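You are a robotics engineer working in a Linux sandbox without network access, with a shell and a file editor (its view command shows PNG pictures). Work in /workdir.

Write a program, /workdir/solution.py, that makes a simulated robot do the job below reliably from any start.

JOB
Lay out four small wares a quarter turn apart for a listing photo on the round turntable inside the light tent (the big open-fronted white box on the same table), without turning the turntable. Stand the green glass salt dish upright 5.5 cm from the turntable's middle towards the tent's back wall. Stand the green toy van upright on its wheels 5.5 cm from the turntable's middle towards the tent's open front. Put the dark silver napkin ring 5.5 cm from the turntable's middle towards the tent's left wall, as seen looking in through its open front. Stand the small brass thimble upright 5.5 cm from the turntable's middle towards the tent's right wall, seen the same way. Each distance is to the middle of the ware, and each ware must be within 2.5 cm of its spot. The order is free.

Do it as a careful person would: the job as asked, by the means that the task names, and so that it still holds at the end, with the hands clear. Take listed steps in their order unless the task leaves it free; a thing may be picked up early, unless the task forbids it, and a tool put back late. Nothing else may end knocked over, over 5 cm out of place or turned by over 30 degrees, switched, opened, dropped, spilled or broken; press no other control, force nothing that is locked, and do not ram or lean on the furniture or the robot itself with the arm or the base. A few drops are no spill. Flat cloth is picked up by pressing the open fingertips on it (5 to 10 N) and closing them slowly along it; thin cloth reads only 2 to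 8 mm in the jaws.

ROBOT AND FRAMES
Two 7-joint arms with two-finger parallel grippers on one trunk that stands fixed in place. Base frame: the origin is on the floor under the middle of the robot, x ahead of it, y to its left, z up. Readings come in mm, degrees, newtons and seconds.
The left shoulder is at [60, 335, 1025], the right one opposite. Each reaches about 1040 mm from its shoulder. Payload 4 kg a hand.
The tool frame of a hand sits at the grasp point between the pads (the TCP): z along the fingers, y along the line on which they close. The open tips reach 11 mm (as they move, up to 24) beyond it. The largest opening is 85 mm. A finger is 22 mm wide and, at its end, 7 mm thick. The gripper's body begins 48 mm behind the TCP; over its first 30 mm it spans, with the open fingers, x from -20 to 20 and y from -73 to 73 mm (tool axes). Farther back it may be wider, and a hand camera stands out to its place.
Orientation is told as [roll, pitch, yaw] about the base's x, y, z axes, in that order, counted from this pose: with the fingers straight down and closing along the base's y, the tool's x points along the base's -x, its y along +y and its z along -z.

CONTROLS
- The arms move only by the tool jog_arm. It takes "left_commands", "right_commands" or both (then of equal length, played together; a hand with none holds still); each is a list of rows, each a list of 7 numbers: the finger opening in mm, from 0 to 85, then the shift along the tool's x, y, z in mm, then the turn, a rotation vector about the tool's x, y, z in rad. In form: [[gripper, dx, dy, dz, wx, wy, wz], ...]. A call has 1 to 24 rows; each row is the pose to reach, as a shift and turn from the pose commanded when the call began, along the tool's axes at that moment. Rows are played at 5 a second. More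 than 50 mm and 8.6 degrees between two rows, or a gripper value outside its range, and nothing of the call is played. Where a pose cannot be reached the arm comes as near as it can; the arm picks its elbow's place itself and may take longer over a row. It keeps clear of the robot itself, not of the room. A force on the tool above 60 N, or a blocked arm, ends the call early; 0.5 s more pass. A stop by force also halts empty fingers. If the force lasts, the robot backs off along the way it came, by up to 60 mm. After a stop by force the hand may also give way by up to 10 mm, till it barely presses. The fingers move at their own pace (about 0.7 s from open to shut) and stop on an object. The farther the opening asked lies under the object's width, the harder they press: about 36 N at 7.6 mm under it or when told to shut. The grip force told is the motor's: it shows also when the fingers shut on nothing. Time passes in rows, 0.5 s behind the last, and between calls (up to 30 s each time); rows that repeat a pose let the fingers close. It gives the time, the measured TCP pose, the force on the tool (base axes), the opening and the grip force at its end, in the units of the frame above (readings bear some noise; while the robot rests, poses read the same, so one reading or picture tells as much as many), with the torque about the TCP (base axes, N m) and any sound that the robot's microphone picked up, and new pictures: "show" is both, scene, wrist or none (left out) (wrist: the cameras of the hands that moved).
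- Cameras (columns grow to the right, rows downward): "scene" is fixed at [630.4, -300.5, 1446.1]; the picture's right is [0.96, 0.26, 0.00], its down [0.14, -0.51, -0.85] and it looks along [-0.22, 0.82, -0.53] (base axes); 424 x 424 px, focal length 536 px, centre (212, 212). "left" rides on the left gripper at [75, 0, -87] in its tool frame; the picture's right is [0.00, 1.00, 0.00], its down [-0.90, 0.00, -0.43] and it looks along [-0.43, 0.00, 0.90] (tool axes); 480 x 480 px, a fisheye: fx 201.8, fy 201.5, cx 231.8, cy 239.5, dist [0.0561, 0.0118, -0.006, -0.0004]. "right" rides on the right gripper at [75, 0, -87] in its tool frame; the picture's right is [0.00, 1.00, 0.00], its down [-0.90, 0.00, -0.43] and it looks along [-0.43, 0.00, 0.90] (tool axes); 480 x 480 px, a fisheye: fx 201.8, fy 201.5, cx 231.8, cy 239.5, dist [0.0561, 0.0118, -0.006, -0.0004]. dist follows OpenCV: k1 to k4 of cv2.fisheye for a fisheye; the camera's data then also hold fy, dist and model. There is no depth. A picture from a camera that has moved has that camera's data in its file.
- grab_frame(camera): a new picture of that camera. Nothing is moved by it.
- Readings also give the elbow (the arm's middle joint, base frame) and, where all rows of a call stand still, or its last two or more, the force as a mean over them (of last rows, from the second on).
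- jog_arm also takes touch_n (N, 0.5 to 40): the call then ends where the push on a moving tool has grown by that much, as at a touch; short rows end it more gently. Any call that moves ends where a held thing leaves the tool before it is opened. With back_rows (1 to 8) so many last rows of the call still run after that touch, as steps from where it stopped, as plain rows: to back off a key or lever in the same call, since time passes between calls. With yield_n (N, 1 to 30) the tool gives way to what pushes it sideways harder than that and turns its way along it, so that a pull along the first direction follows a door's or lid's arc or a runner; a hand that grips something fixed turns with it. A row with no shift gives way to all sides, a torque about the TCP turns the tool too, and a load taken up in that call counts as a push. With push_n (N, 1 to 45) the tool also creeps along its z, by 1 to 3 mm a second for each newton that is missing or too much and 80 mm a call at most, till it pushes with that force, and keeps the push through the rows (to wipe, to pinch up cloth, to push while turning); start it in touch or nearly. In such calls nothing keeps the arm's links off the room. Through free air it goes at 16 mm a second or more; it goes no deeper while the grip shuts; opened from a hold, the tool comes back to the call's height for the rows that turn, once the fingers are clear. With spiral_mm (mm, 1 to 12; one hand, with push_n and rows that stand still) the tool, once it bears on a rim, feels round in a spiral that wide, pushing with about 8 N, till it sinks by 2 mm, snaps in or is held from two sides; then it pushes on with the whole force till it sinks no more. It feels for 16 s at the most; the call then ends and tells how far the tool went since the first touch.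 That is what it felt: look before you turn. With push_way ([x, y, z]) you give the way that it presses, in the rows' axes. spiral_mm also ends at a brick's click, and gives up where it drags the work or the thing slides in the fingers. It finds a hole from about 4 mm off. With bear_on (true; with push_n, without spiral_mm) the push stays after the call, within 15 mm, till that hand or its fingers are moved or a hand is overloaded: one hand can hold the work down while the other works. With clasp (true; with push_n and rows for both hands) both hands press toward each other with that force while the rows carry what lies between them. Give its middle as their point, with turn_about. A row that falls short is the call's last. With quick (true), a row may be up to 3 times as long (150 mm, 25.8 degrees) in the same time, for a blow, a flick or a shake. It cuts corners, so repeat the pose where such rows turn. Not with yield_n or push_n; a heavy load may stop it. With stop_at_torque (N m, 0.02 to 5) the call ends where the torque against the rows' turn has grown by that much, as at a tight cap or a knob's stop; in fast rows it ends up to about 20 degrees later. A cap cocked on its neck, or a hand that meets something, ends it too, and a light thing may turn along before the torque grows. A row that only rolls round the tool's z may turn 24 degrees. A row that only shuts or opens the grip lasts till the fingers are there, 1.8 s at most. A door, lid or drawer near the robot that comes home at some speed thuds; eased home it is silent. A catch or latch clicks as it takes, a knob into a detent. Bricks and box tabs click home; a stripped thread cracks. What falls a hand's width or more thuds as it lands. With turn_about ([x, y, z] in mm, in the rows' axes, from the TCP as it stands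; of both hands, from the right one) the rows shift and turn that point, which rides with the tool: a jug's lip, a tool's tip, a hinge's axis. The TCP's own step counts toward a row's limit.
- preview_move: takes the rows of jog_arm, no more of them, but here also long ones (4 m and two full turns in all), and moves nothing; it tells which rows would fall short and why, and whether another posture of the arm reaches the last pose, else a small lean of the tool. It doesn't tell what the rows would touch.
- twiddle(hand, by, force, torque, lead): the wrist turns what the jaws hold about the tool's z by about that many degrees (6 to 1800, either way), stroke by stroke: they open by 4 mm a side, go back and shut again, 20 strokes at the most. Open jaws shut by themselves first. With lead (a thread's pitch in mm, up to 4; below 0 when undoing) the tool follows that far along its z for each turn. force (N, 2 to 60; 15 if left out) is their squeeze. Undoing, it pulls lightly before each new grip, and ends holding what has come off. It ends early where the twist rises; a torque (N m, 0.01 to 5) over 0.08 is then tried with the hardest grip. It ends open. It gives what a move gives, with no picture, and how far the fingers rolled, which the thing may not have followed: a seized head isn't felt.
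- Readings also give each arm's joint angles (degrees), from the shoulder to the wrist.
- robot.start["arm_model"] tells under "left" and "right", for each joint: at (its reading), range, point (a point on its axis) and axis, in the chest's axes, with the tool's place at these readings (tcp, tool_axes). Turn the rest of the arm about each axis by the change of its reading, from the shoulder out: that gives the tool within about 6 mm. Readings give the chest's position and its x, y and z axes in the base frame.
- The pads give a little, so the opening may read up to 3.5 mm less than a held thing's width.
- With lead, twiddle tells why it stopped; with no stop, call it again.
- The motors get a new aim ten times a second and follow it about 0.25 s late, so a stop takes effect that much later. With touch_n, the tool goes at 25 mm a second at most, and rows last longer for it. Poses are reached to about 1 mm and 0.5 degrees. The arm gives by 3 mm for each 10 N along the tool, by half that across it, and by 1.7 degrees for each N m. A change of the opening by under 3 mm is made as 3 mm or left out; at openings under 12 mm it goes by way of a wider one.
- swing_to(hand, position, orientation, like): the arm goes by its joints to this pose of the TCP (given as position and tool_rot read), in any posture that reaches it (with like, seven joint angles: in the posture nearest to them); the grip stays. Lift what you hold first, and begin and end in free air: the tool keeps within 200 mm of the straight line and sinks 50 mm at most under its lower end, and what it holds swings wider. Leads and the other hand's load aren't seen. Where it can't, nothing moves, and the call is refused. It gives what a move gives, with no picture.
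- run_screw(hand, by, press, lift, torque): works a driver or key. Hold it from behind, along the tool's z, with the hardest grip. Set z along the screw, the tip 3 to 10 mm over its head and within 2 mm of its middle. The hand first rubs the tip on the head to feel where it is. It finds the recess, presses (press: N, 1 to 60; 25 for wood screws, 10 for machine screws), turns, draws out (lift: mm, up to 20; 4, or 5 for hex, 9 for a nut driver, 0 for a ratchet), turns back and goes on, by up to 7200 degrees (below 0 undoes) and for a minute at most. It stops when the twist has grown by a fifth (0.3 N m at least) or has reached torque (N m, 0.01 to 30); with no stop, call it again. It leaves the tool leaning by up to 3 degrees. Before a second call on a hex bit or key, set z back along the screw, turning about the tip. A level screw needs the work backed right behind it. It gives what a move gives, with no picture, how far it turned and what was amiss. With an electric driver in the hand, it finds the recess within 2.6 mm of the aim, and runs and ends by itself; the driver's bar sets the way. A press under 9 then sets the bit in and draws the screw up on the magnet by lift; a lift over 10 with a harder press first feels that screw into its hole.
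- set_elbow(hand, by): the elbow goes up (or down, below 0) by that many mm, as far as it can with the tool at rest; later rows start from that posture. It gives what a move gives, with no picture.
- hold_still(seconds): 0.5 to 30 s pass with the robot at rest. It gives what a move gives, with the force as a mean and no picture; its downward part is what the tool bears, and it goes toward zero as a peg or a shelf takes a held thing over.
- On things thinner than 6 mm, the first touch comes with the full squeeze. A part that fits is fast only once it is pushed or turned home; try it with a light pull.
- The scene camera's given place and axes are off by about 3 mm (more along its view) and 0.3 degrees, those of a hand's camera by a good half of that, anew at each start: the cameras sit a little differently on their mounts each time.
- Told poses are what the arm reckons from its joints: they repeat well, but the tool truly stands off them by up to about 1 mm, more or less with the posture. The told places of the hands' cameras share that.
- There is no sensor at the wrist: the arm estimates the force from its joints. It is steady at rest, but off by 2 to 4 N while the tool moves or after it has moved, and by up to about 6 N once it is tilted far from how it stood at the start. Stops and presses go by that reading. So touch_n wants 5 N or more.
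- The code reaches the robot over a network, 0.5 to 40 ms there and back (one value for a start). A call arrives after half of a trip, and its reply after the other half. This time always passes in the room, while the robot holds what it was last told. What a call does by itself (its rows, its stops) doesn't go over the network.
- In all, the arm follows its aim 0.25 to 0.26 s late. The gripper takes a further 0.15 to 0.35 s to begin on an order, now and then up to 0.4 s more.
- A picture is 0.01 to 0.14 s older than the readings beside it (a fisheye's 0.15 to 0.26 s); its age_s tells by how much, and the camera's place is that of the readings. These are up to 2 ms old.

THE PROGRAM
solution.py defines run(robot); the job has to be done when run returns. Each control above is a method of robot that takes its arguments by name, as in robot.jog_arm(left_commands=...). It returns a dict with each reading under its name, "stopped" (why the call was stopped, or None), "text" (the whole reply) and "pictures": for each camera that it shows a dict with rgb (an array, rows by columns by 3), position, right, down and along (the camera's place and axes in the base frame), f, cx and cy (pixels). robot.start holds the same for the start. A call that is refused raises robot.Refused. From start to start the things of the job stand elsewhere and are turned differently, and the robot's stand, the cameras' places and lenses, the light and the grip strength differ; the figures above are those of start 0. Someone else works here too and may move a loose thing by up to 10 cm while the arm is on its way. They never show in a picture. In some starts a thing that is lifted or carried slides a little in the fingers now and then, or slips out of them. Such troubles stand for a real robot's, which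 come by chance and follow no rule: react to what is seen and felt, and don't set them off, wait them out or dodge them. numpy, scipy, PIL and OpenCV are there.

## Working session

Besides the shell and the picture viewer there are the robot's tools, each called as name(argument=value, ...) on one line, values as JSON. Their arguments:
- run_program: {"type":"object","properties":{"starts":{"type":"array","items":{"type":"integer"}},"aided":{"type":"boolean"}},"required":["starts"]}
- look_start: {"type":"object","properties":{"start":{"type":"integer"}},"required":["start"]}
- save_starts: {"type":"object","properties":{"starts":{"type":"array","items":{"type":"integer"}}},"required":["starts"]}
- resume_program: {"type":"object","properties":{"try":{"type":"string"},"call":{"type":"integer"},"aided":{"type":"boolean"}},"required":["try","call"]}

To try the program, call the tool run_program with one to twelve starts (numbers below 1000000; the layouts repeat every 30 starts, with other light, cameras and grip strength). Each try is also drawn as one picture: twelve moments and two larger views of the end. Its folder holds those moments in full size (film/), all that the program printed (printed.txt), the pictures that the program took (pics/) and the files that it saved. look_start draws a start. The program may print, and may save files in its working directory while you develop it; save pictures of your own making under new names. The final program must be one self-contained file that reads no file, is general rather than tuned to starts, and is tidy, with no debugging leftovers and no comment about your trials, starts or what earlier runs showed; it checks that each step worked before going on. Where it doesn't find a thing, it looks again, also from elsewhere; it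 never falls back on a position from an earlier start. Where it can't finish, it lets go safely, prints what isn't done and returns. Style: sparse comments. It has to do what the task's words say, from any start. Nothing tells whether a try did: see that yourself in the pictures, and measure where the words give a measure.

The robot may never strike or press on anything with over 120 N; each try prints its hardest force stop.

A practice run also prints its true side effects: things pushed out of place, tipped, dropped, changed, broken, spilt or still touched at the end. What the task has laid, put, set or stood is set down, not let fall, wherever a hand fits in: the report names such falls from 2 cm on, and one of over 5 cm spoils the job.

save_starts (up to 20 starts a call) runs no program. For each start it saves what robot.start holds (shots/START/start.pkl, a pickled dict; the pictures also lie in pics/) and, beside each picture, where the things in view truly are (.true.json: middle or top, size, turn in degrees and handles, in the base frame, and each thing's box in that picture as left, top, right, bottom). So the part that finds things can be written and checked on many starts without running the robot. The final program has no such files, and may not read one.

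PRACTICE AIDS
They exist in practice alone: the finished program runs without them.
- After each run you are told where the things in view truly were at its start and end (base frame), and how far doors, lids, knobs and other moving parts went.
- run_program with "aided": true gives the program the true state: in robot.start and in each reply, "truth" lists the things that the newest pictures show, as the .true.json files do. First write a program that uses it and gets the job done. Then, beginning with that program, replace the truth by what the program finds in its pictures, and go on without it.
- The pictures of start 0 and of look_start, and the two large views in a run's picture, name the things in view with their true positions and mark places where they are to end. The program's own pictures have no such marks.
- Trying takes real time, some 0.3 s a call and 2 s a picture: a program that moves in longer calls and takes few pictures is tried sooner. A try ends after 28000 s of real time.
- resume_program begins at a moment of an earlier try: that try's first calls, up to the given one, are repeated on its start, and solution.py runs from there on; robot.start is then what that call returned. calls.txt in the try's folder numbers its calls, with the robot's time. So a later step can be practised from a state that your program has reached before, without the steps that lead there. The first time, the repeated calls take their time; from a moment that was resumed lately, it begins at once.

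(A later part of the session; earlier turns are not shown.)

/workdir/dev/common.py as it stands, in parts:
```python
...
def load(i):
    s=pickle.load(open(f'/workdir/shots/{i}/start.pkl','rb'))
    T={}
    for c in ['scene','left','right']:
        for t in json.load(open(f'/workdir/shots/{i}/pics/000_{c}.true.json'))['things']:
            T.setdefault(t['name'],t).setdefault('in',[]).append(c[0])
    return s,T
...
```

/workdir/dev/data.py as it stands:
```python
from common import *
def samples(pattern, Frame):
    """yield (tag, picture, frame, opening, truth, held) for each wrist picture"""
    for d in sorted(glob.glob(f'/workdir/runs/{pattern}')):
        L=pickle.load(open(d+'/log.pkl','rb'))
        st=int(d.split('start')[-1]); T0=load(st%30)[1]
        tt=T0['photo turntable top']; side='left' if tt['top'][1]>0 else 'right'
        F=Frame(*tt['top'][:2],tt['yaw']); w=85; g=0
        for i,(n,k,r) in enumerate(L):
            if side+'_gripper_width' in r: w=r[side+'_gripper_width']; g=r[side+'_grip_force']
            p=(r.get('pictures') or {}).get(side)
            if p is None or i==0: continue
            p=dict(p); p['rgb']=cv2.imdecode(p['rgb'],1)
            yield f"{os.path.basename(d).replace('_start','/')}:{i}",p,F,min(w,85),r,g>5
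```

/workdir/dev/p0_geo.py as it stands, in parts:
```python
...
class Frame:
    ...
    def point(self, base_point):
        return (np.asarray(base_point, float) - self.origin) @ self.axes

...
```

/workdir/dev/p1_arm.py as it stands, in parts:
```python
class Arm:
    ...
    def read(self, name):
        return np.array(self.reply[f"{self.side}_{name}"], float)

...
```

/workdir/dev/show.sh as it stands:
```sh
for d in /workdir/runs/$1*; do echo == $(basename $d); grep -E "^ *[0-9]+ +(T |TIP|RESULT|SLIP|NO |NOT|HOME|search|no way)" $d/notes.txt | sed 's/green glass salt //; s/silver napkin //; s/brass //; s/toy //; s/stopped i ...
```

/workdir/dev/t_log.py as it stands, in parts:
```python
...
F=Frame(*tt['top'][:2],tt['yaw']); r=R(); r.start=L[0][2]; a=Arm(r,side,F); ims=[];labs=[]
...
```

run_program(starts=[200,201,202,203,204,205,206,207], aided=false)

```text
start 200: the program ran to its end; ended at 176 s after 132 calls; force stops 0; side effects: none; picture: runs/010_start200/film.png
truly, at the start (base frame, mm): glass salt dish middle [379.0, 451.0, 814.0], turned 135.0 degrees; photo turntable top top [672.0, 643.0, 852.0], turned -45.0 degrees; silver napkin ring middle [467.0, 435.0, 812.0], turned 46.0 degrees; brass thimble middle [455.0, 262.0, 812.0], turned 102.0 degrees; toy van middle [619.0, 318.0, 817.0], turned -135.0 degrees; photo turntable middle [672.0, 643.0, 842.0], turned to -0.0 degrees (shut 0.0, open 180.0); tent light switch middle [432.0, 658.0, 836.0], turned to -7.0 degrees (shut -7.0, open 7.0); light tent middle [665.0, 637.0, 1015.0], turned -45.0 degrees; turntable switch middle [686.0, 403.0, 836.0], turned to -7.0 degrees (shut -7.0, open 7.0)
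truly, at the end (base frame, mm): glass salt dish middle [710.0, 685.0, 866.0], turned 74.0 degrees; photo turntable top top [672.0, 643.0, 852.0], turned -46.0 degrees; silver napkin ring middle [631.0, 686.0, 864.0], turned 48.0 degrees; brass thimble middle [455.0, 262.0, 812.0], turned 102.0 degrees; toy van middle [632.0, 608.0, 869.0], turned -135.0 degrees; photo turntable middle [672.0, 643.0, 842.0], turned to -1.1 degrees (shut 0.0, open 180.0); turntable switch middle [686.0, 403.0, 836.0], turned to -7.0 degrees (shut -7.0, open 7.0); tent light switch middle [432.0, 658.0, 836.0], turned to -7.0 degrees (shut -7.0, open 7.0); light tent middle [665.0, 637.0, 1015.0], turned -45.0 degrees
truly, parts that move: photo turntable turns from 0 (shut) to 180 (open) degrees: -0 at the start, -1.4 to -0 on the way, -1.1 at the end; tent light switch turns from -7 (shut) to 7 (open) degrees: -7 at the start, -7 to -7 on the way, -7 at the end; turntable switch turns from -7 (shut) to 7 (open) degrees: -7 at the start, -7 to -7 on the way, -7 at the end; ultraviolet box power switch turns from -7 (shut) to 7 (open) degrees: -7 at the start, -7 to -7 on the way, -7 at the end; ultraviolet box lid turns from 0 (shut) to 100 (open) degrees: -0 at the start, -0 to -0 on the way, -0 at the end
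Not done: brass thimble

start 201: the program ran to its end; ended at 143 s after 108 calls; force stops 0; side effects: none; picture: runs/010_start201/film.png
truly, at the start (base frame, mm): glass salt dish middle [300.0, 454.0, 814.0], turned -46.0 degrees; photo turntable top top [672.0, 643.0, 852.0], turned -45.0 degrees; silver napkin ring middle [391.0, 395.0, 812.0], turned -56.0 degrees; brass thimble middle [496.0, 383.0, 812.0], turned -156.0 degrees; toy van middle [585.0, 349.0, 817.0], turned -135.0 degrees; photo turntable middle [672.0, 643.0, 842.0], turned to -0.0 degrees (shut 0.0, open 180.0); tent light switch middle [432.0, 658.0, 836.0], turned to -7.0 degrees (shut -7.0, open 7.0); light tent middle [665.0, 637.0, 1015.0], turned -45.0 degrees; turntable switch middle [686.0, 403.0, 836.0], turned to -7.0 degrees (shut -7.0, open 7.0)
truly, at the end (base frame, mm): glass salt dish middle [713.0, 685.0, 866.0], turned -99.0 degrees; photo turntable top top [672.0, 643.0, 852.0], turned -44.0 degrees; silver napkin ring middle [635.0, 683.0, 864.0], turned -100.0 degrees; brass thimble middle [713.0, 606.0, 864.0], turned -156.0 degrees; toy van middle [635.0, 605.0, 869.0], turned -135.0 degrees; photo turntable middle [672.0, 643.0, 842.0], turned to 1.4 degrees (shut 0.0, open 180.0); turntable switch middle [686.0, 403.0, 836.0], turned to -7.0 degrees (shut -7.0, open 7.0); tent light switch middle [432.0, 658.0, 836.0], turned to -7.0 degrees (shut -7.0, open 7.0); light tent middle [665.0, 637.0, 1015.0], turned -45.0 degrees
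truly, parts that move: photo turntable turns from 0 (shut) to 180 (open) degrees: -0 at the start, -0.4 to 1.4 on the way, 1.4 at the end; tent light switch turns from -7 (shut) to 7 (open) degrees: -7 at the start, -7 to -7 on the way, -7 at the end; turntable switch turns from -7 (shut) to 7 (open) degrees: -7 at the start, -7 to -7 on the way, -7 at the end; microwave timer dial turns from 0 (shut) to 300 (open) degrees: -0 at the start, -0 to -0 on the way, -0 at the end; ultraviolet box lid turns from 0 (shut) to 100 (open) degrees: -0 at the start, -0 to -0 on the way, -0 at the end; ultraviolet box power switch turns from -7 (shut) to 7 (open) degrees: -7 at the start, -7 to -7 on the way, -7 at the end
All four wares are on their spots.

start 202: the program ran to its end; ended at 125 s after 86 calls; force stops 0; side effects: none; picture: runs/010_start202/film.png
truly, at the start (base frame, mm): glass salt dish middle [336.0, 562.0, 814.0], turned -48.0 degrees; photo turntable top top [672.0, 643.0, 852.0], turned -45.0 degrees; silver napkin ring middle [472.0, 404.0, 812.0], turned -48.0 degrees; brass thimble middle [522.0, 264.0, 812.0], turned -98.0 degrees; toy van middle [554.0, 198.0, 817.0], turned -135.0 degrees; photo turntable middle [672.0, 643.0, 842.0], turned to -0.0 degrees (shut 0.0, open 180.0); tent light switch middle [432.0, 658.0, 836.0], turned to -7.0 degrees (shut -7.0, open 7.0); turntable switch middle [686.0, 403.0, 836.0], turned to -7.0 degrees (shut -7.0, open 7.0); light tent middle [665.0, 637.0, 1015.0], turned -45.0 degrees
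truly, at the end (base frame, mm): glass salt dish middle [705.0, 683.0, 866.0], turned -123.0 degrees; photo turntable top top [672.0, 643.0, 852.0], turned -45.0 degrees; silver napkin ring middle [627.0, 683.0, 864.0], turned -48.0 degrees; brass thimble middle [706.0, 606.0, 864.0], turned -83.0 degrees; toy van middle [628.0, 606.0, 869.0], turned -135.0 degrees; photo turntable middle [672.0, 643.0, 842.0], turned to 0.0 degrees (shut 0.0, open 180.0); turntable switch middle [686.0, 403.0, 836.0], turned to -7.0 degrees (shut -7.0, open 7.0); tent light switch middle [432.0, 658.0, 836.0], turned to -7.0 degrees (shut -7.0, open 7.0); light tent middle [665.0, 637.0, 1015.0], turned -45.0 degrees
truly, parts that move: photo turntable turns from 0 (shut) to 180 (open) degrees: -0 at the start, -0.2 to 0.1 on the way, 0 at the end; tent light switch turns from -7 (shut) to 7 (open) degrees: -7 at the start, -7 to -7 on the way, -7 at the end; turntable switch turns from -7 (shut) to 7 (open) degrees: -7 at the start, -7 to -7 on the way, -7 at the end; ultraviolet box lid turns from 0 (shut) to 100 (open) degrees: -0 at the start, -0 to -0 on the way, -0 at the end; ultraviolet box power switch turns from -7 (shut) to 7 (open) degrees: -7 at the start, -7 to -7 on the way, -7 at the end
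All four wares are on their spots.

start 203: the program ran to its end; ended at 125 s after 86 calls; force stops 0; side effects: none; picture: runs/010_start203/film.png
truly, at the start (base frame, mm): glass salt dish middle [360.0, 515.0, 814.0], turned -137.0 degrees; photo turntable top top [636.0, 608.0, 852.0], turned -45.0 degrees; silver napkin ring middle [470.0, 407.0, 812.0], turned 41.0 degrees; brass thimble middle [716.0, 170.0, 812.0], turned 36.0 degrees; toy van middle [453.0, 236.0, 817.0], turned -135.0 degrees; photo turntable middle [636.0, 608.0, 842.0], turned to -0.0 degrees (shut 0.0, open 180.0); tent light switch middle [396.0, 622.0, 836.0], turned to -7.0 degrees (shut -7.0, open 7.0); light tent middle [630.0, 602.0, 1015.0], turned -45.0 degrees; turntable switch middle [651.0, 368.0, 836.0], turned to -7.0 degrees (shut -7.0, open 7.0)
truly, at the end (base frame, mm): glass salt dish middle [678.0, 650.0, 866.0], turned 163.0 degrees; photo turntable top top [636.0, 608.0, 852.0], turned -44.0 degrees; silver napkin ring middle [601.0, 649.0, 864.0], turned 41.0 degrees; brass thimble middle [679.0, 571.0, 864.0], turned 36.0 degrees; toy van middle [600.0, 570.0, 869.0], turned -135.0 degrees; photo turntable middle [636.0, 608.0, 842.0], turned to 1.2 degrees (shut 0.0, open 180.0); turntable switch middle [651.0, 368.0, 836.0], turned to -7.0 degrees (shut -7.0, open 7.0); tent light switch middle [396.0, 622.0, 836.0], turned to -7.0 degrees (shut -7.0, open 7.0); light tent middle [630.0, 602.0, 1015.0], turned -45.0 degrees
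truly, parts that move: photo turntable turns from 0 (shut) to 180 (open) degrees: -0 at the start, -0 to 1.2 on the way, 1.2 at the end; tent light switch turns from -7 (shut) to 7 (open) degrees: -7 at the start, -7 to -7 on the way, -7 at the end; turntable switch turns from -7 (shut) to 7 (open) degrees: -7 at the start, -7 to -7 on the way, -7 at the end; ultraviolet box lid turns from 0 (shut) to 100 (open) degrees: -0 at the start, -0 to -0 on the way, -0 at the end; ultraviolet box power switch turns from -7 (shut) to 7 (open) degrees: -7 at the start, -7 to -7 on the way, -7 at the end
All four wares are on their spots.

start 204: the program ran to its end; ended at 159 s after 110 calls; force stops 0; side effects: none; picture: runs/010_start204/film.png
truly, at the start (base frame, mm): glass salt dish middle [506.0, -364.0, 814.0], turned 135.0 degrees; photo turntable top top [643.0, -672.0, 852.0], turned -135.0 degrees; silver napkin ring middle [363.0, -443.0, 812.0], turned -51.0 degrees; brass thimble middle [410.0, -489.0, 812.0], turned -118.0 degrees; toy van middle [243.0, -511.0, 817.0], turned 135.0 degrees; photo turntable middle [643.0, -672.0, 842.0], turned to -0.0 degrees (shut 0.0, open 180.0); microwave timer dial middle [645.0, 159.0, 949.0], turned to -0.0 degrees (shut 0.0, open 300.0); turntable switch middle [403.0, -686.0, 836.0], turned to -7.0 degrees (shut -7.0, open 7.0); tent light switch middle [658.0, -432.0, 836.0], turned to -7.0 degrees (shut -7.0, open 7.0); light tent middle [637.0, -665.0, 1015.0], turned -135.0 degrees; microwave door middle [502.0, 341.0, 993.0], turned to 0.0 degrees (shut 0.0, open 100.0)
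truly, at the end (base frame, mm): glass salt dish middle [679.0, -713.0, 866.0], turned 135.0 degrees; photo turntable top top [643.0, -672.0, 852.0], turned -139.0 degrees; silver napkin ring middle [684.0, -635.0, 864.0], turned 9.0 degrees; brass thimble middle [604.0, -711.0, 864.0], turned -88.0 degrees; toy van middle [607.0, -634.0, 869.0], turned -45.0 degrees; photo turntable middle [643.0, -672.0, 842.0], turned to -3.7 degrees (shut 0.0, open 180.0); turntable switch middle [403.0, -686.0, 836.0], turned to -7.0 degrees (shut -7.0, open 7.0); microwave timer dial middle [645.0, 159.0, 949.0], turned to -0.0 degrees (shut 0.0, open 300.0); tent light switch middle [658.0, -432.0, 836.0], turned to -7.0 degrees (shut -7.0, open 7.0); microwave door middle [502.0, 341.0, 993.0], turned to 0.0 degrees (shut 0.0, open 100.0); light tent middle [637.0, -665.0, 1015.0], turned -135.0 degrees
truly, parts that move: photo turntable turns from 0 (shut) to 180 (open) degrees: -0 at the start, -3.7 to 0.1 on the way, -3.7 at the end; microwave timer dial turns from 0 (shut) to 300 (open) degrees: -0 at the start, -0 to -0 on the way, -0 at the end; turntable switch turns from -7 (shut) to 7 (open) degrees: -7 at the start, -7 to -7 on the way, -7 at the end; tent light switch turns from -7 (shut) to 7 (open) degrees: -7 at the start, -7 to -7 on the way, -7 at the end; microwave door turns from 0 (shut) to 100 (open) degrees: 0 at the start, 0 to 0 on the way, 0 at the end; ultraviolet box power switch turns from -7 (shut) to 7 (open) degrees: -7 at the start, -7 to -7 on the way, -7 at the end; ultraviolet box lid turns from 0 (shut) to 100 (open) degrees: -0 at the start, -0 to -0 on the way, -0 at the end
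All four wares are on their spots.

start 205: the program ran to its end; ended at 127 s after 92 calls; force stops 0; side effects: none; picture: runs/010_start205/film.png
truly, at the start (base frame, mm): glass salt dish middle [296.0, 465.0, 814.0], turned -47.0 degrees; photo turntable top top [636.0, 608.0, 852.0], turned -45.0 degrees; silver napkin ring middle [398.0, 336.0, 812.0], turned 129.0 degrees; brass thimble middle [607.0, 177.0, 812.0], turned -105.0 degrees; toy van middle [560.0, 328.0, 817.0], turned -135.0 degrees; photo turntable middle [636.0, 608.0, 842.0], turned to -0.0 degrees (shut 0.0, open 180.0); tent light switch middle [396.0, 622.0, 836.0], turned to -7.0 degrees (shut -7.0, open 7.0); light tent middle [630.0, 602.0, 1015.0], turned -45.0 degrees; turntable switch middle [651.0, 368.0, 836.0], turned to -7.0 degrees (shut -7.0, open 7.0)
truly, at the end (base frame, mm): glass salt dish middle [677.0, 649.0, 866.0], turned -136.0 degrees; photo turntable top top [636.0, 608.0, 852.0], turned -45.0 degrees; silver napkin ring middle [600.0, 649.0, 864.0], turned 112.0 degrees; brass thimble middle [677.0, 571.0, 864.0], turned -104.0 degrees; toy van middle [600.0, 571.0, 869.0], turned -135.0 degrees; photo turntable middle [636.0, 608.0, 842.0], turned to 0.1 degrees (shut 0.0, open 180.0); turntable switch middle [651.0, 368.0, 836.0], turned to -7.0 degrees (shut -7.0, open 7.0); tent light switch middle [396.0, 622.0, 836.0], turned to -7.0 degrees (shut -7.0, open 7.0); light tent middle [630.0, 602.0, 1015.0], turned -45.0 degrees
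truly, parts that move: photo turntable turns from 0 (shut) to 180 (open) degrees: -0 at the start, -0 to 0.1 on the way, 0.1 at the end; tent light switch turns from -7 (shut) to 7 (open) degrees: -7 at the start, -7 to -7 on the way, -7 at the end; turntable switch turns from -7 (shut) to 7 (open) degrees: -7 at the start, -7 to -7 on the way, -7 at the end; ultraviolet box power switch turns from -7 (shut) to 7 (open) degrees: -7 at the start, -7 to -7 on the way, -7 at the end; ultraviolet box lid turns from 0 (shut) to 100 (open) degrees: -0 at the start, -0 to -0 on the way, -0 at the end
All four wares are on their spots.

start 206: the program ran to its end; ended at 151 s after 110 calls; force stops 0; side effects: none; picture: runs/010_start206/film.png
truly, at the start (base frame, mm): glass salt dish middle [294.0, 591.0, 814.0], turned 46.0 degrees; photo turntable top top [636.0, 608.0, 852.0], turned -45.0 degrees; silver napkin ring middle [419.0, 378.0, 812.0], turned 143.0 degrees; brass thimble middle [529.0, 351.0, 812.0], turned 125.0 degrees; toy van middle [492.0, 204.0, 817.0], turned -135.0 degrees; photo turntable middle [636.0, 608.0, 842.0], turned to -0.0 degrees (shut 0.0, open 180.0); tent light switch middle [396.0, 622.0, 836.0], turned to -7.0 degrees (shut -7.0, open 7.0); light tent middle [630.0, 602.0, 1015.0], turned -45.0 degrees; turntable switch middle [651.0, 368.0, 836.0], turned to -7.0 degrees (shut -7.0, open 7.0)
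truly, at the end (base frame, mm): glass salt dish middle [678.0, 645.0, 866.0], turned -29.0 degrees; photo turntable top top [636.0, 608.0, 852.0], turned -47.0 degrees; silver napkin ring middle [600.0, 645.0, 864.0], turned 145.0 degrees; brass thimble middle [677.0, 568.0, 864.0], turned 125.0 degrees; toy van middle [600.0, 568.0, 869.0], turned -135.0 degrees; photo turntable middle [636.0, 608.0, 842.0], turned to -2.0 degrees (shut 0.0, open 180.0); turntable switch middle [651.0, 368.0, 836.0], turned to -7.0 degrees (shut -7.0, open 7.0); tent light switch middle [396.0, 622.0, 836.0], turned to -7.0 degrees (shut -7.0, open 7.0); light tent middle [630.0, 602.0, 1015.0], turned -45.0 degrees
truly, parts that move: photo turntable turns from 0 (shut) to 180 (open) degrees: -0 at the start, -2 to -0 on the way, -2 at the end; tent light switch turns from -7 (shut) to 7 (open) degrees: -7 at the start, -7 to -7 on the way, -7 at the end; turntable switch turns from -7 (shut) to 7 (open) degrees: -7 at the start, -7 to -7 on the way, -7 at the end; ultraviolet box lid turns from 0 (shut) to 100 (open) degrees: -0 at the start, -0 to -0 on the way, -0 at the end; ultraviolet box power switch turns from -7 (shut) to 7 (open) degrees: -7 at the start, -7 to -7 on the way, -7 at the end
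All four wares are on their spots.

start 207: the program ran to its end; ended at 114 s after 83 calls; force stops 0; side effects: none; picture: runs/010_start207/film.png
truly, at the start (base frame, mm): glass salt dish middle [457.0, -370.0, 814.0], turned -46.0 degrees; photo turntable top top [643.0, -743.0, 852.0], turned -135.0 degrees; silver napkin ring middle [444.0, -556.0, 812.0], turned -48.0 degrees; brass thimble middle [406.0, -624.0, 812.0], turned 48.0 degrees; toy van middle [303.0, -645.0, 817.0], turned 135.0 degrees; photo turntable middle [643.0, -743.0, 842.0], turned to -0.0 degrees (shut 0.0, open 180.0); microwave power dial middle [645.0, 88.0, 1046.0], turned to 180.0 degrees (shut 0.0, open 180.0); turntable switch middle [403.0, -757.0, 836.0], turned to -7.0 degrees (shut -7.0, open 7.0); light tent middle [637.0, -736.0, 1015.0], turned -135.0 degrees; tent light switch middle [658.0, -502.0, 836.0], turned to -7.0 degrees (shut -7.0, open 7.0); microwave door middle [502.0, 270.0, 993.0], turned to 0.0 degrees (shut 0.0, open 100.0); ultraviolet box power switch middle [360.0, -968.0, 860.0], turned to -7.0 degrees (shut -7.0, open 7.0)
truly, at the end (base frame, mm): glass salt dish middle [683.0, -781.0, 866.0], turned -30.0 degrees; photo turntable top top [643.0, -743.0, 852.0], turned -135.0 degrees; silver napkin ring middle [684.0, -704.0, 864.0], turned -48.0 degrees; brass thimble middle [606.0, -783.0, 864.0], turned 48.0 degrees; toy van middle [605.0, -704.0, 869.0], turned 135.0 degrees; photo turntable middle [643.0, -743.0, 842.0], turned to 0.2 degrees (shut 0.0, open 180.0); microwave power dial middle [645.0, 88.0, 1046.0], turned to 180.0 degrees (shut 0.0, open 180.0); turntable switch middle [403.0, -757.0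, 836.0], turned to -7.0 degrees (shut -7.0, open 7.0); microwave door middle [502.0, 270.0, 993.0], turned to 0.0 degrees (shut 0.0, open 100.0); tent light switch middle [658.0, -502.0, 836.0], turned to -7.0 degrees (shut -7.0, open 7.0); light tent middle [637.0, -736.0, 1015.0], turned -135.0 degrees
truly, parts that move: photo turntable turns from 0 (shut) to 180 (open) degrees: -0 at the start, -0.2 to 0.2 on the way, 0.2 at the end; microwave power dial turns from 0 (shut) to 180 (open) degrees: 180 at the start, 180 to 180 on the way, 180 at the end; turntable switch turns from -7 (shut) to 7 (open) degrees: -7 at the start, -7 to -7 on the way, -7 at the end; tent light switch turns from -7 (shut) to 7 (open) degrees: -7 at the start, -7 to -7 on the way, -7 at the end; microwave door turns from 0 (shut) to 100 (open) degrees: 0 at the start, 0 to 0 on the way, 0 at the end; ultraviolet box power switch turns from -7 (shut) to 7 (open) degrees: -7 at the start, -7 to -7 on the way, -7 at the end
All four wares are on their spots.
```

```bash
cd /workdir/dev; cut -c1-170 ../runs/010_start200/notes.txt | grep -v "^ *[0-9]* *\(shift\|at grip\|grip\)" | head -70; echo; sh show.sh 010 | grep -v "no way"
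```

```text
  0 tent [668.2 645.8 314.9] 0.562962962962963
  4 tent [670.2 647.  315.1] 0.9509803921568627
  4    locate green glass salt dish 1 [(0.99, [-70.0, -344.0, 814.0], 0)]
  4    locate silver napkin ring 1 [(0.71, [3.0, -293.0, 812.0], 0), (0.16, [194.0, -279.0, 812.0], 0), (0.15, [221.0, -77.0, 812.0], 0)]
  4    locate toy van 1 [(0.92, [193.0, -269.0, 817.0], 0)]
  4 search brass thimble
 25 search brass thimble
 46 search brass thimble
 67 green glass salt dish  [ -70. -344.  814.] 84.00000000000006 [ -69. -345.  830.  150.   30.] [ -0.  53. 882.  90.  30.]
 70    locate green glass salt dish 1 [(0.97, [-69.0, -346.0, 814.0], 0)]
 73    locate green glass salt dish 1 [(0.88, [-69.0, -346.0, 814.0], 0)]
 77    locate green glass salt dish 1 [(0.82, [-69.0, -346.0, 814.0], 0)]
 85    locate green glass salt dish 1 [(0.95, [-3.0, 56.0, 866.0], 0)]
 85 silver napkin ring  [   3. -293.  812.] 66.0 [   3. -298.  829.   90.   20.] [-55.  -5. 881.  90.  20.]
 88    locate silver napkin ring 1 [(0.66, [3.0, -293.0, 812.0], 0)]
 91    locate silver napkin ring 1 [(0.75, [3.0, -293.0, 812.0], 0)]
 95    locate silver napkin ring 1 [(0.59, [3.0, -294.0, 812.0], 0), (0.16, [155.0, -258.0, 812.0], 0), (0.07, [17.0, -116.0, 842.0], 0)]
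 98   touch [-0.3  0.4  9.3 -0.   0.3] [-1.6 -1.3 -1.5] stopped in row 10 (left hand): the force on the tool changed by as much as was asked; the commanded pose now lies 
 99   touch [-0.4  0.3  9.4  0.  -0.1] [ 0.1  0.5 -0.5] stopped in row 4 (left hand): the force on the tool changed by as much as was asked; the commanded pose now lies o
103    locate silver napkin ring 1 [(0.72, [-58.0, -0.0, 864.0], 0)]
103 toy van  [ 193. -269.  817.] 61.00000000000003 [ 193. -271.  831.   90.   15.] [  0. -58. 883.  90.  15.]
106    locate toy van 1 [(0.92, [193.0, -268.0, 817.0], 0)]
109    locate toy van 1 [(0.88, [193.0, -269.0, 817.0], 0)]
113    locate toy van 1 [(0.59, [194.0, -269.0, 817.0], 0), (-0.89, [236.0, -346.0, 817.0], 0)]
122    locate toy van 1 [(0.81, [-3.0, -55.0, 869.0], 0)]
131    locate green glass salt dish 3 [(0.88, [-3.0, 55.0, 866.0], 0), (0.82, [-3.0, 55.0, 866.0], 0), (0.5, [-2.0, 62.0, 875.0], 68)]
131    locate silver napkin ring 3 [(0.64, [-59.0, -0.0, 864.0], 0), (-0.07, [-4.0, -27.0, 864.0], 0)]
131    locate toy van 3 [(0.85, [-3.0, -55.0, 869.0], 0), (0.79, [-3.0, -55.0, 869.0], 0), (0.79, [-3.0, -55.0, 869.0], 0)]

== 010_start200
 4 search thimble
 25 search thimble
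 46 search thimble
== 010_start201
== 010_start202
== 010_start203
== 010_start204
== 010_start205
== 010_start206
== 010_start207
```

View /workdir/runs/010_start200/film.png

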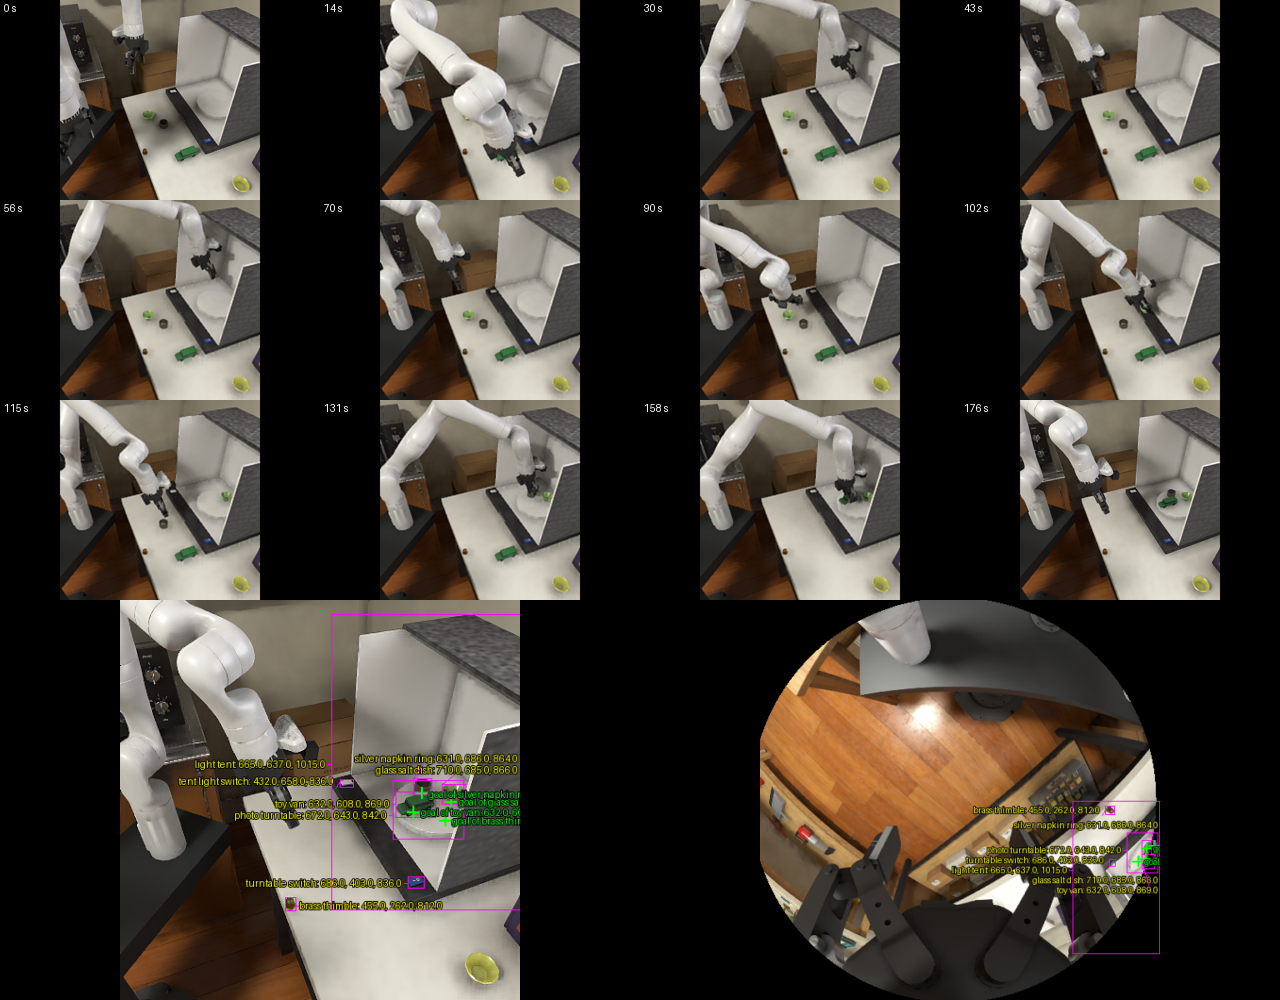

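```bash
cd /workdir/dev; cat > t_all.py <<'E'
from common import *
for f in ['p0_geo']: exec(open(f+'.py').read())
for i in range(30):
    s,T=load(i); tt=T['photo turntable top']; F=Frame(*tt['top'][:2],tt['yaw'])
    print(i,'L' if tt['top'][1]>0 else 'R',[F.point(T[n]['centre'])[:2].round().astype(int).tolist() for n in ['glass salt dish','silver napkin ring','brass thimble','toy van'] if n in T])
E
python t_all.py; python t_log.py 010_start200 1 25 > /dev/null
```

```text
0 L [[-129, -284], [12, -275], [33, -422], [110, -297]]
1 L [[-214, -264], [6, -226], [105, -274], [192, -305]]
2 L [[-129, -336], [-28, -382], [357, -226], [93, -286]]
3 L [[-135, -250], [-8, -396], [204, -412], [112, -295]]
4 L [[-110, -381], [4, -392], [79, -308], [184, -327]]
5 L [[-190, -272], [-54, -372], [124, -248], [143, -352]]
6 L [[-52, -279], [-59, -350], [197, -294], [91, -308]]
7 L [[-191, -403], [39, -329], [146, -399], [223, -366]]
8 L [[-71, -274], [-4, -409], [336, -206], [241, -370]]
9 L [[-86, -342], [42, -352], [124, -245], [250, -395]]
10 L [[-124, -406], [-3, -386], [62, -222], [83, -399]]
11 L [[-110, -357], [10, -259], [293, -193], [207, -250]]
12 L [[-155, -340], [37, -252], [88, -326], [240, -354]]
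13 L [[-99, -293], [54, -334], [212, -378], [113, -386]]
14 L [[-86, -402], [23, -356], [252, -214], [28, -252]]
15 L [[-173, -309], [39, -319], [180, -339], [127, -349]]
16 L [[-69, -371], [-47, -286], [55, -311], [173, -274]]
17 R [[-133, -236], [14, -335], [261, -112], [171, -359]]
18 L [[-168, -368], [-47, -349], [55, -321], [141, -257]]
19 L [[-201, -277], [54, -375], [289, -384], [189, -402]]
20 L [[-71, -343], [2, -292], [116, -423], [192, -267]]
21 L [[-129, -397], [-23, -374], [59, -308], [146, -269]]
22 L [[-180, -295], [28, -310], [162, -374], [231, -398]]
23 L [[-129, -261], [25, -260], [366, -253], [134, -392]]
24 R [[-121, -315], [36, -360], [35, -294], [169, -397]]
25 L [[-139, -342], [24, -361], [284, -325], [144, -252]]
26 L [[-230, -254], [9, -316], [106, -257], [184, -387]]
27 R [[-132, -395], [8, -273], [83, -252], [171, -310]]
28 L [[-110, -367], [-33, -314], [18, -378], [120, -258]]
29 R [[-208, -252], [-27, -321], [235, -423], [147, -272]]
```

View /workdir/dev/m.png

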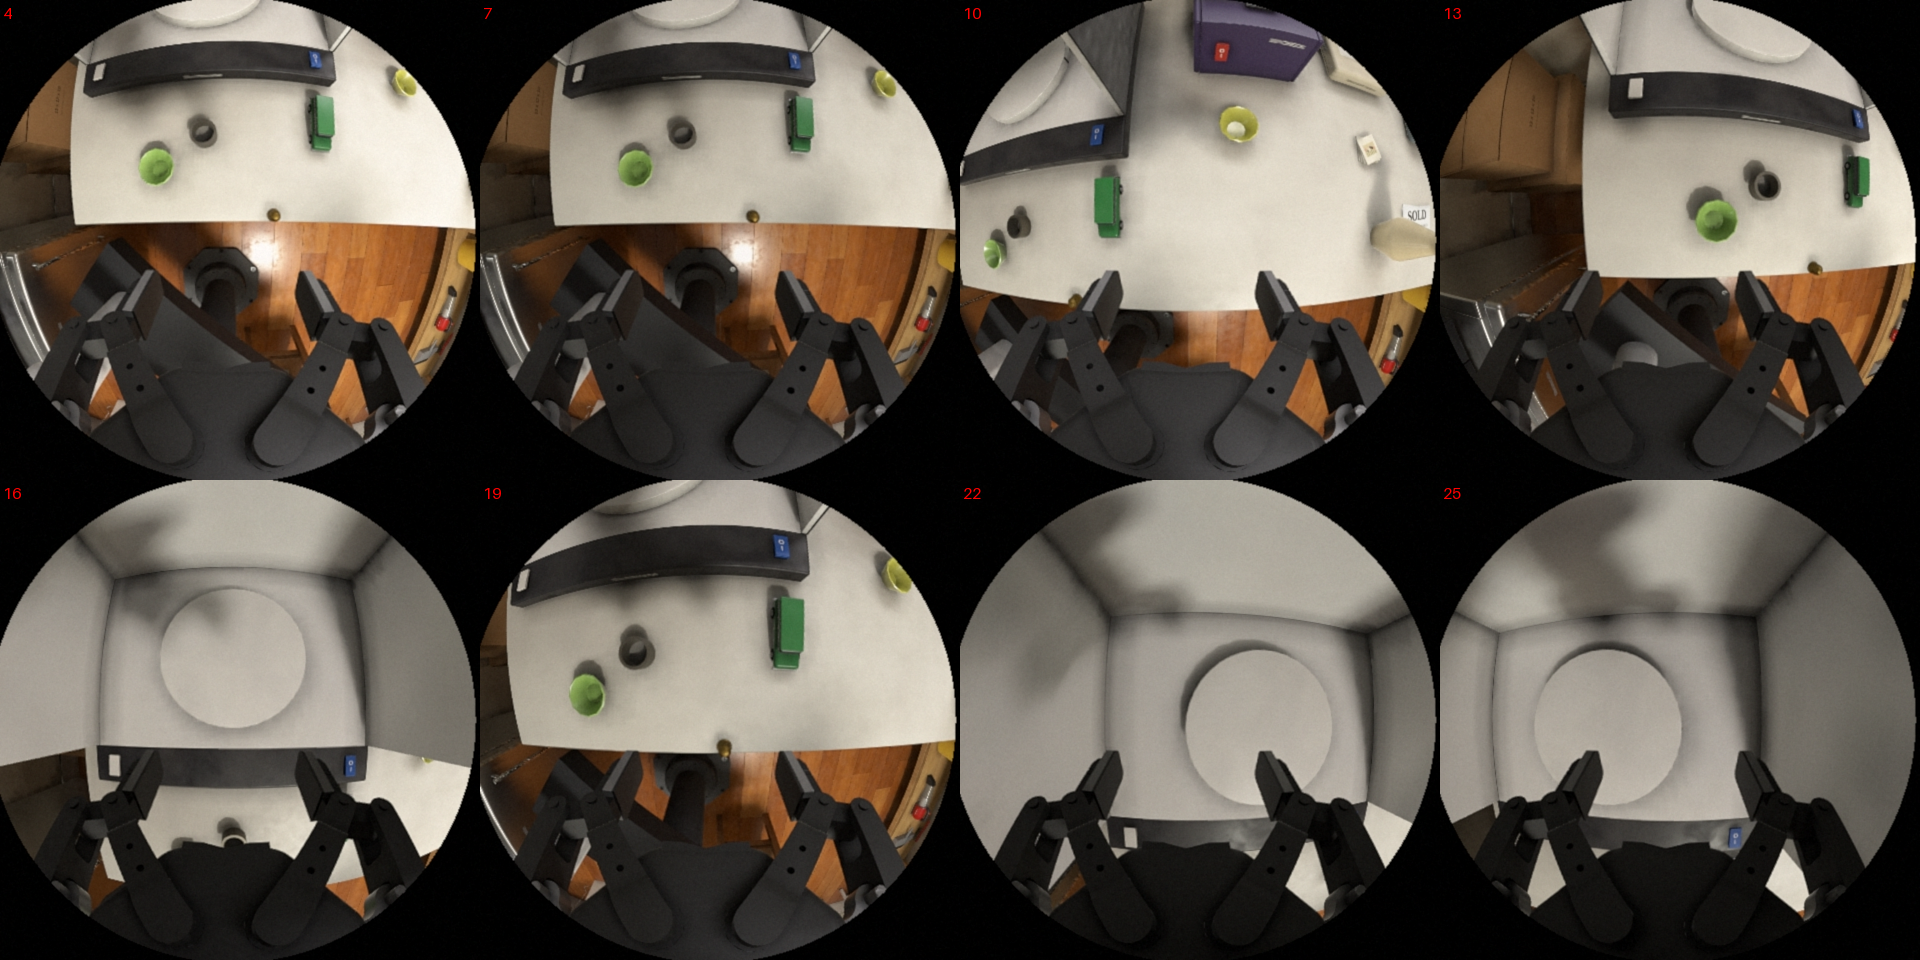

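```bash
cd /workdir/dev; for s in 204 206 201; do echo == $s; grep -v locate ../runs/010_start$s/notes.txt | cut -c1-130 | tr -s ' ' | grep -v "at grip"; done
```

```text
== 204
 0 tent [ 643.9 -673.9 224.8] 0.6621621621621622
 3 tent [ 642.5 -672.7 224.8] 0.8823529411764706
 3 green glass salt dish [-117. -315. 814.] 84.00000000000001 [-117. -317. 830. 90. 30.] [ -0. 53. 882. 90. 30.]
 6 shift [-2.3 0.1 0. ] 0
 9 shift [ 0.2 -0.1 0. ] 0
 14 grip 59.6 24.4 [ 41.8 35.7 40.6 126.1 15.5 7.7 -70.9]
 21 shift [-0.1 -0. 0. ] 0
 21 silver napkin ring [ 36. -359. 812.] 66.0 [ 32. -362. 829. 30. 20.] [-55. -5. 881. 90. 20.]
 24 shift [0.9 0.3 0. ] 0
 27 shift [-0.4 -0.5 0. ] 0
 32 grip 41.6 23.7 [ 17. 27.8 24.4 127. 16.4 31.8 -114.2]
 39 shift [-0.3 1.6 0. ] 0
 39 brass thimble [ 37. -294. 812.] 45.0 [ 34. -299. 830. 60. 20.] [ 55. -6. 882. 90. 20.]
 42 shift [-0.6 -0.3 0. ] 0
 45 shift [0.1 0.5 0. ] 0
 50 grip 20.0 22.7 [ 0.7 26.3 13.3 127.7 35.2 21.3 -96.7]
 56 shift [ 0.7 -0.2 0. ] 0
 56 toy van [ 170. -397. 817.] 61.00000000000003 [ 170. -394. 831. -90. 15.] [ -0. -58. 883. 90. 15.]
 60 study toy van
 70 study toy van
 70 no way to [ 244.27014913 -415.31088735 870. 90. 5. ]
 70 no way to [ 344.27014913 -460.31088735 860. 90. 5. ]
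 73 no way to [ 294.27014913 -415.31088735 910. 90. 5. ]
 79 toy van [ 244. -369. 817.] 61.00000000000006 [ 244. -367. 831. -91. 15.] [ -0. -58. 883. 90. 15.]
 83 shift [2.7 2.2 0. ] 0.6
 86 shift [-1.4 -0.6 0. ] 1.9
 91 grip 37.3 24.0 [-102.3 71.5 -90.7 116.1 60.2 90.6 122.7]
 95 touch [-0.2 1. 9.8 0.1 0. ] [0.4 0.5 1.2] stopped in row 11 (right hand): the force on the tool changed by as much as w
 96 touch [-0.4 0.5 9.8 0.1 0.1] [0.8 0.2 0.9] stopped in row 4 (right hand): the force on the tool changed by as much as wa
100 shift [0.3 1.6 0. ] 1.3
== 206
 0 tent [634.6 608.8 314.8] 0.4015444015444015
 4 tent [638.7 608.4 315. ] 0.9803921568627451
 4 green glass salt dish [-229. -255. 814.] 84.0 [-227. -256. 830. 165. 30.] [ 0. 53. 882. 90. 30.]
 7 shift [-5.1 0.5 0. ] 0
 10 shift [0.8 0.2 0. ] 0
 15 grip 57.2 25.1 [ 5.7 34.6 38.6 127.4 20.8 26.9 -110.9]
 22 shift [1.6 0.6 0. ] 0
 22 silver napkin ring [ 9. -318. 812.] 66.00000000000003 [ 11. -322. 829. 120. 20.] [-55. -5. 881. 90. 20.]
 25 shift [-1.8 0.9 0. ] 0
 28 study silver napkin ring
 37 study silver napkin ring
 46 silver napkin ring [ 96. -342. 812.] 66.0 [ 96. -347. 829. 90. 20.] [-55. -5. 881. 90. 20.]
 49 shift [-0.4 0.6 0. ] 0
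 52 shift [ 0.1 -0.3 0. ] 0
 57 grip 41.2 26.0 [ 21.3 27.8 4. 124. 41.2 24.5 -100.2]
 64 shift [ 1.3 -0.5 0. ] 0
 64 brass thimble [ 105. -259. 812.] 45.0 [ 105. -264. 830. 90. 20.] [ 55. -6. 882. 90. 20.]
 67 shift [-0.4 0.4 0. ] 0
 70 shift [-0. 0.1 0. ] 0
 75 grip 19.6 25.4 [ 3. 32.1 -7. 114.2 44.1 28.9 -91.9]
 81 shift [ 0.2 -0.7 0. ] 0
 81 toy van [ 186. -388. 817.] 61.00000000000003 [ 185. -391. 831. 83. 15.] [ -0. -58. 883. 90. 15.]
 84 shift [-2.4 -0.2 0. ] 5.6
 87 shift [ 0.2 -0.1 0. ] 0.0
 92 grip 37.2 25.7 [ 12.9 34.2 -18.5 109.5 39.9 40.1 -103.3]
100 shift [1.1 0.5 0. ] 0.7
== 201
 0 tent [671.7 643.3 314.8] 0.5779467680608364
 4 tent [673.8 644.2 315.2] 0.9607843137254902
 4 green glass salt dish [-129. -398. 814.] 84.0 [-128. -398. 830. 180. 30.] [ 0. 53. 882. 90. 30.]
 7 shift [-1.3 -1.9 0. ] 0
 10 study green glass salt dish
 19 study green glass salt dish
 28 green glass salt dish [ -81. -347. 814.] 84.0 [ -79. -348. 830. 150. 30.] [ -0. 53. 882. 90. 30.]
 31 shift [ 0. -0.6 0. ] 0
 34 shift [ 0.5 -0.3 0. ] 0
 39 grip 58.3 29.1 [ 22.7 33. 25.4 124. 26. 36.8 -127.3]
 46 shift [0.1 1.8 0. ] 0
 46 silver napkin ring [ -25. -376. 812.] 66.0 [ -22. -379. 829. 135. 20.] [-55. -5. 881. 90. 20.]
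 49 shift [-0. -1. 0.] 0
 52 shift [ 0.7 -0.2 0. ] 0
 57 grip 41.2 33.0 [ 10. 26.9 2.8 126. 34.1 34.8 -127.3]
 63 shift [-0.2 0.2 0. ] 0
 63 brass thimble [ 59. -310. 812.] 44.99999999999999 [ 59. -316. 830. 90. 20.] [ 55. -6. 882. 90. 20.]
 66 shift [-0.1 -1.2 0. ] 0
 69 shift [-0.4 -0.3 0. ] 0
 74 grip 19.6 32.0 [ -3.8 29.4 -10.5 121. 51.6 26.3 -96.3]
 80 shift [-0.2 0.7 0. ] 0
 80 toy van [ 146. -271. 817.] 61.00000000000003 [ 146. -273. 831. 90. 15.] [ -0. -58. 883. 90. 15.]
 83 shift [-0.9 -1.2 0. ] 0.1
 86 shift [-0.1 -0.1 0. ] 0.0
 91 grip 36.9 32.5 [ -8.7 39.3 -20.6 99.4 39.9 40.5 -82. ]
 98 shift [-0.5 0.2 0. ] 0.7
```

```bash
cd /workdir/dev; cat t_see.py t_see2.py; cat t_j.py; ls ../runs | tr '\n' ' '
```

```text
import sys,time,collections
for f in ['p0_geo','p2_tent','p3_ware','p4_see']: exec(open(f+'.py').read())
from data import *
W=make_wares(); out=[]
for tag,p,F,op,r,held in samples(sys.argv[1],Frame):
    if held: continue
    v=View(p,F,op); T=things_of(r,F)
    for i,w in enumerate(W):
        t0=time.time()
        C=patches(v,w) if w.hues else blots(v,w,False)
        fits=[]
        for c in C:
            for m,mid,ax in guesses(c,np.eye(3)):
                if m<0.2 and not w.hues: continue
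                cand=[ax]+([] if w.is_round else [turn(UP,180)@ax])
                for a in cand:
                    f=climb([c],mid,a,(0,1) if w.is_round else (0,1,5))
                    if round(f[1][2]-w.height(f[2])) in level(f[1]+circle(6,0,8)): fits.append((*f,getattr(c,'whole',np.ones(1)).mean()))
        t=T.get(w.name); c=F.point(t['centre']) if t else None
        vis=0 if t is None else np.isfinite(v.sample(v.light,v.project(w.hull@(turn(UP,t['yaw'])@F.axes.T).T+c))).mean()
        if t and t['tilt']>3: continue
        out.append((tag,i,c,t and t['yaw']-bearing(F.axes[:,0]),vis,v.eye,fits,time.time()-t0))
pickle.dump(out,open(sys.argv[2],'wb'))
import pickle,sys,numpy as np
exec(open('p0_geo.py').read())
O=sum([pickle.load(open(f,'rb')) for f in sys.argv[1:]],[])
for i,nm in enumerate(['dish','ring','thimble','van']):
    S=[o for o in O if o[1]==i]; good=[];bad=[];miss=[]
    for tag,_,c,yaw,vis,eye,fits,dt in S:
        tr=[f for f in fits if c is not None and np.linalg.norm(f[1]-c)<12]
        fa=[f for f in fits if c is None or np.linalg.norm(f[1]-c)>=12]
        if fa: f=max(fa,key=lambda f:f[0]); bad.append((round(f[0],2),tag,f[1].round().tolist(),None if c is None else c.round().tolist(),round(f[3],1),round(np.linalg.norm(f[1]-eye))))
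        if c is not None and vis>0.95 and np.linalg.norm(c-eye)<480:
            if tr:
                f=max(tr,key=lambda f:f[0]); good.append((f[0],np.linalg.norm((f[1]-c)[:2]),abs(wrap(bearing(f[2][:,0])-yaw)) if i==3 else 0,np.linalg.norm(c-eye),tag))
            else: miss.append((tag,c.round().tolist(),round(np.linalg.norm(c-eye))))
    G=np.array([g[:4] for g in good])
    print('==',nm,len(good),'match',np.percentile(G[:,0],[0,2,10,50]).round(2),'err',np.percentile(G[:,1],[50,90,100]).round(1),'yaw',np.percentile(G[:,2],[50,90,100]).round(1),'t',np.mean([o[-1] for o in S]).round(2))
    print(' low',[(g[4],float(round(g[0],2)),round(g[3])) for g in sorted(good)[:5]])
    print(' miss',len(miss),miss[:8])
    for b in sorted(bad,key=lambda b:-b[0])[:5]: print('  false',*b)
import sys
for f in ['p0_geo','p1_arm']: exec(open(f+'.py').read())
from common import *
class R: pass
for run in sys.argv[1:]:
    d=f'/workdir/runs/{run}'; L=pickle.load(open(d+'/log.pkl','rb'))
    tt=load(int(run.split('start')[-1])%30)[1]['photo turntable top']; side='left' if tt['top'][1]>0 else 'right'
    F=Frame(*tt['top'][:2],tt['yaw']); r=R(); r.start=L[0][2]; a=Arm(r,side,F)
    print(run,side,a.model['range'].round().tolist(), 'shoulder',a.links(a.model['at'])[0][1].round())
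    last=None
    for i,(n,k,rep) in enumerate(L):
        if side+'_position' not in rep: continue
        a.reply=rep; a.aim=a.measured(); j=a.read('joint angles')
        if last is not None and abs(j-last).max()<12: continue
        last=j
        print(i,a.pose().round().astype(int),j.round().astype(int),'elbow',F.point(rep[side+'_elbow']).round().astype(int))
003_start1 005_start0 005_start1 005_start10 005_start14 005_start15 005_start17 005_start2 005_start24 005_start29 005_start3 005_start6 005_start7 006_start33 006_start36 006_start39 006_start40 006_start44 006_start47 006_start54 006_start57 006_start62 006_start69 007_start1 007_start36 007_start47 007_start57 008_start1 008_start36 008_start39 008_start57 009_start40 009_start54 010_start200 010_start201 010_start202 010_start203 010_start204 010_start205 010_start206 010_start207 
```

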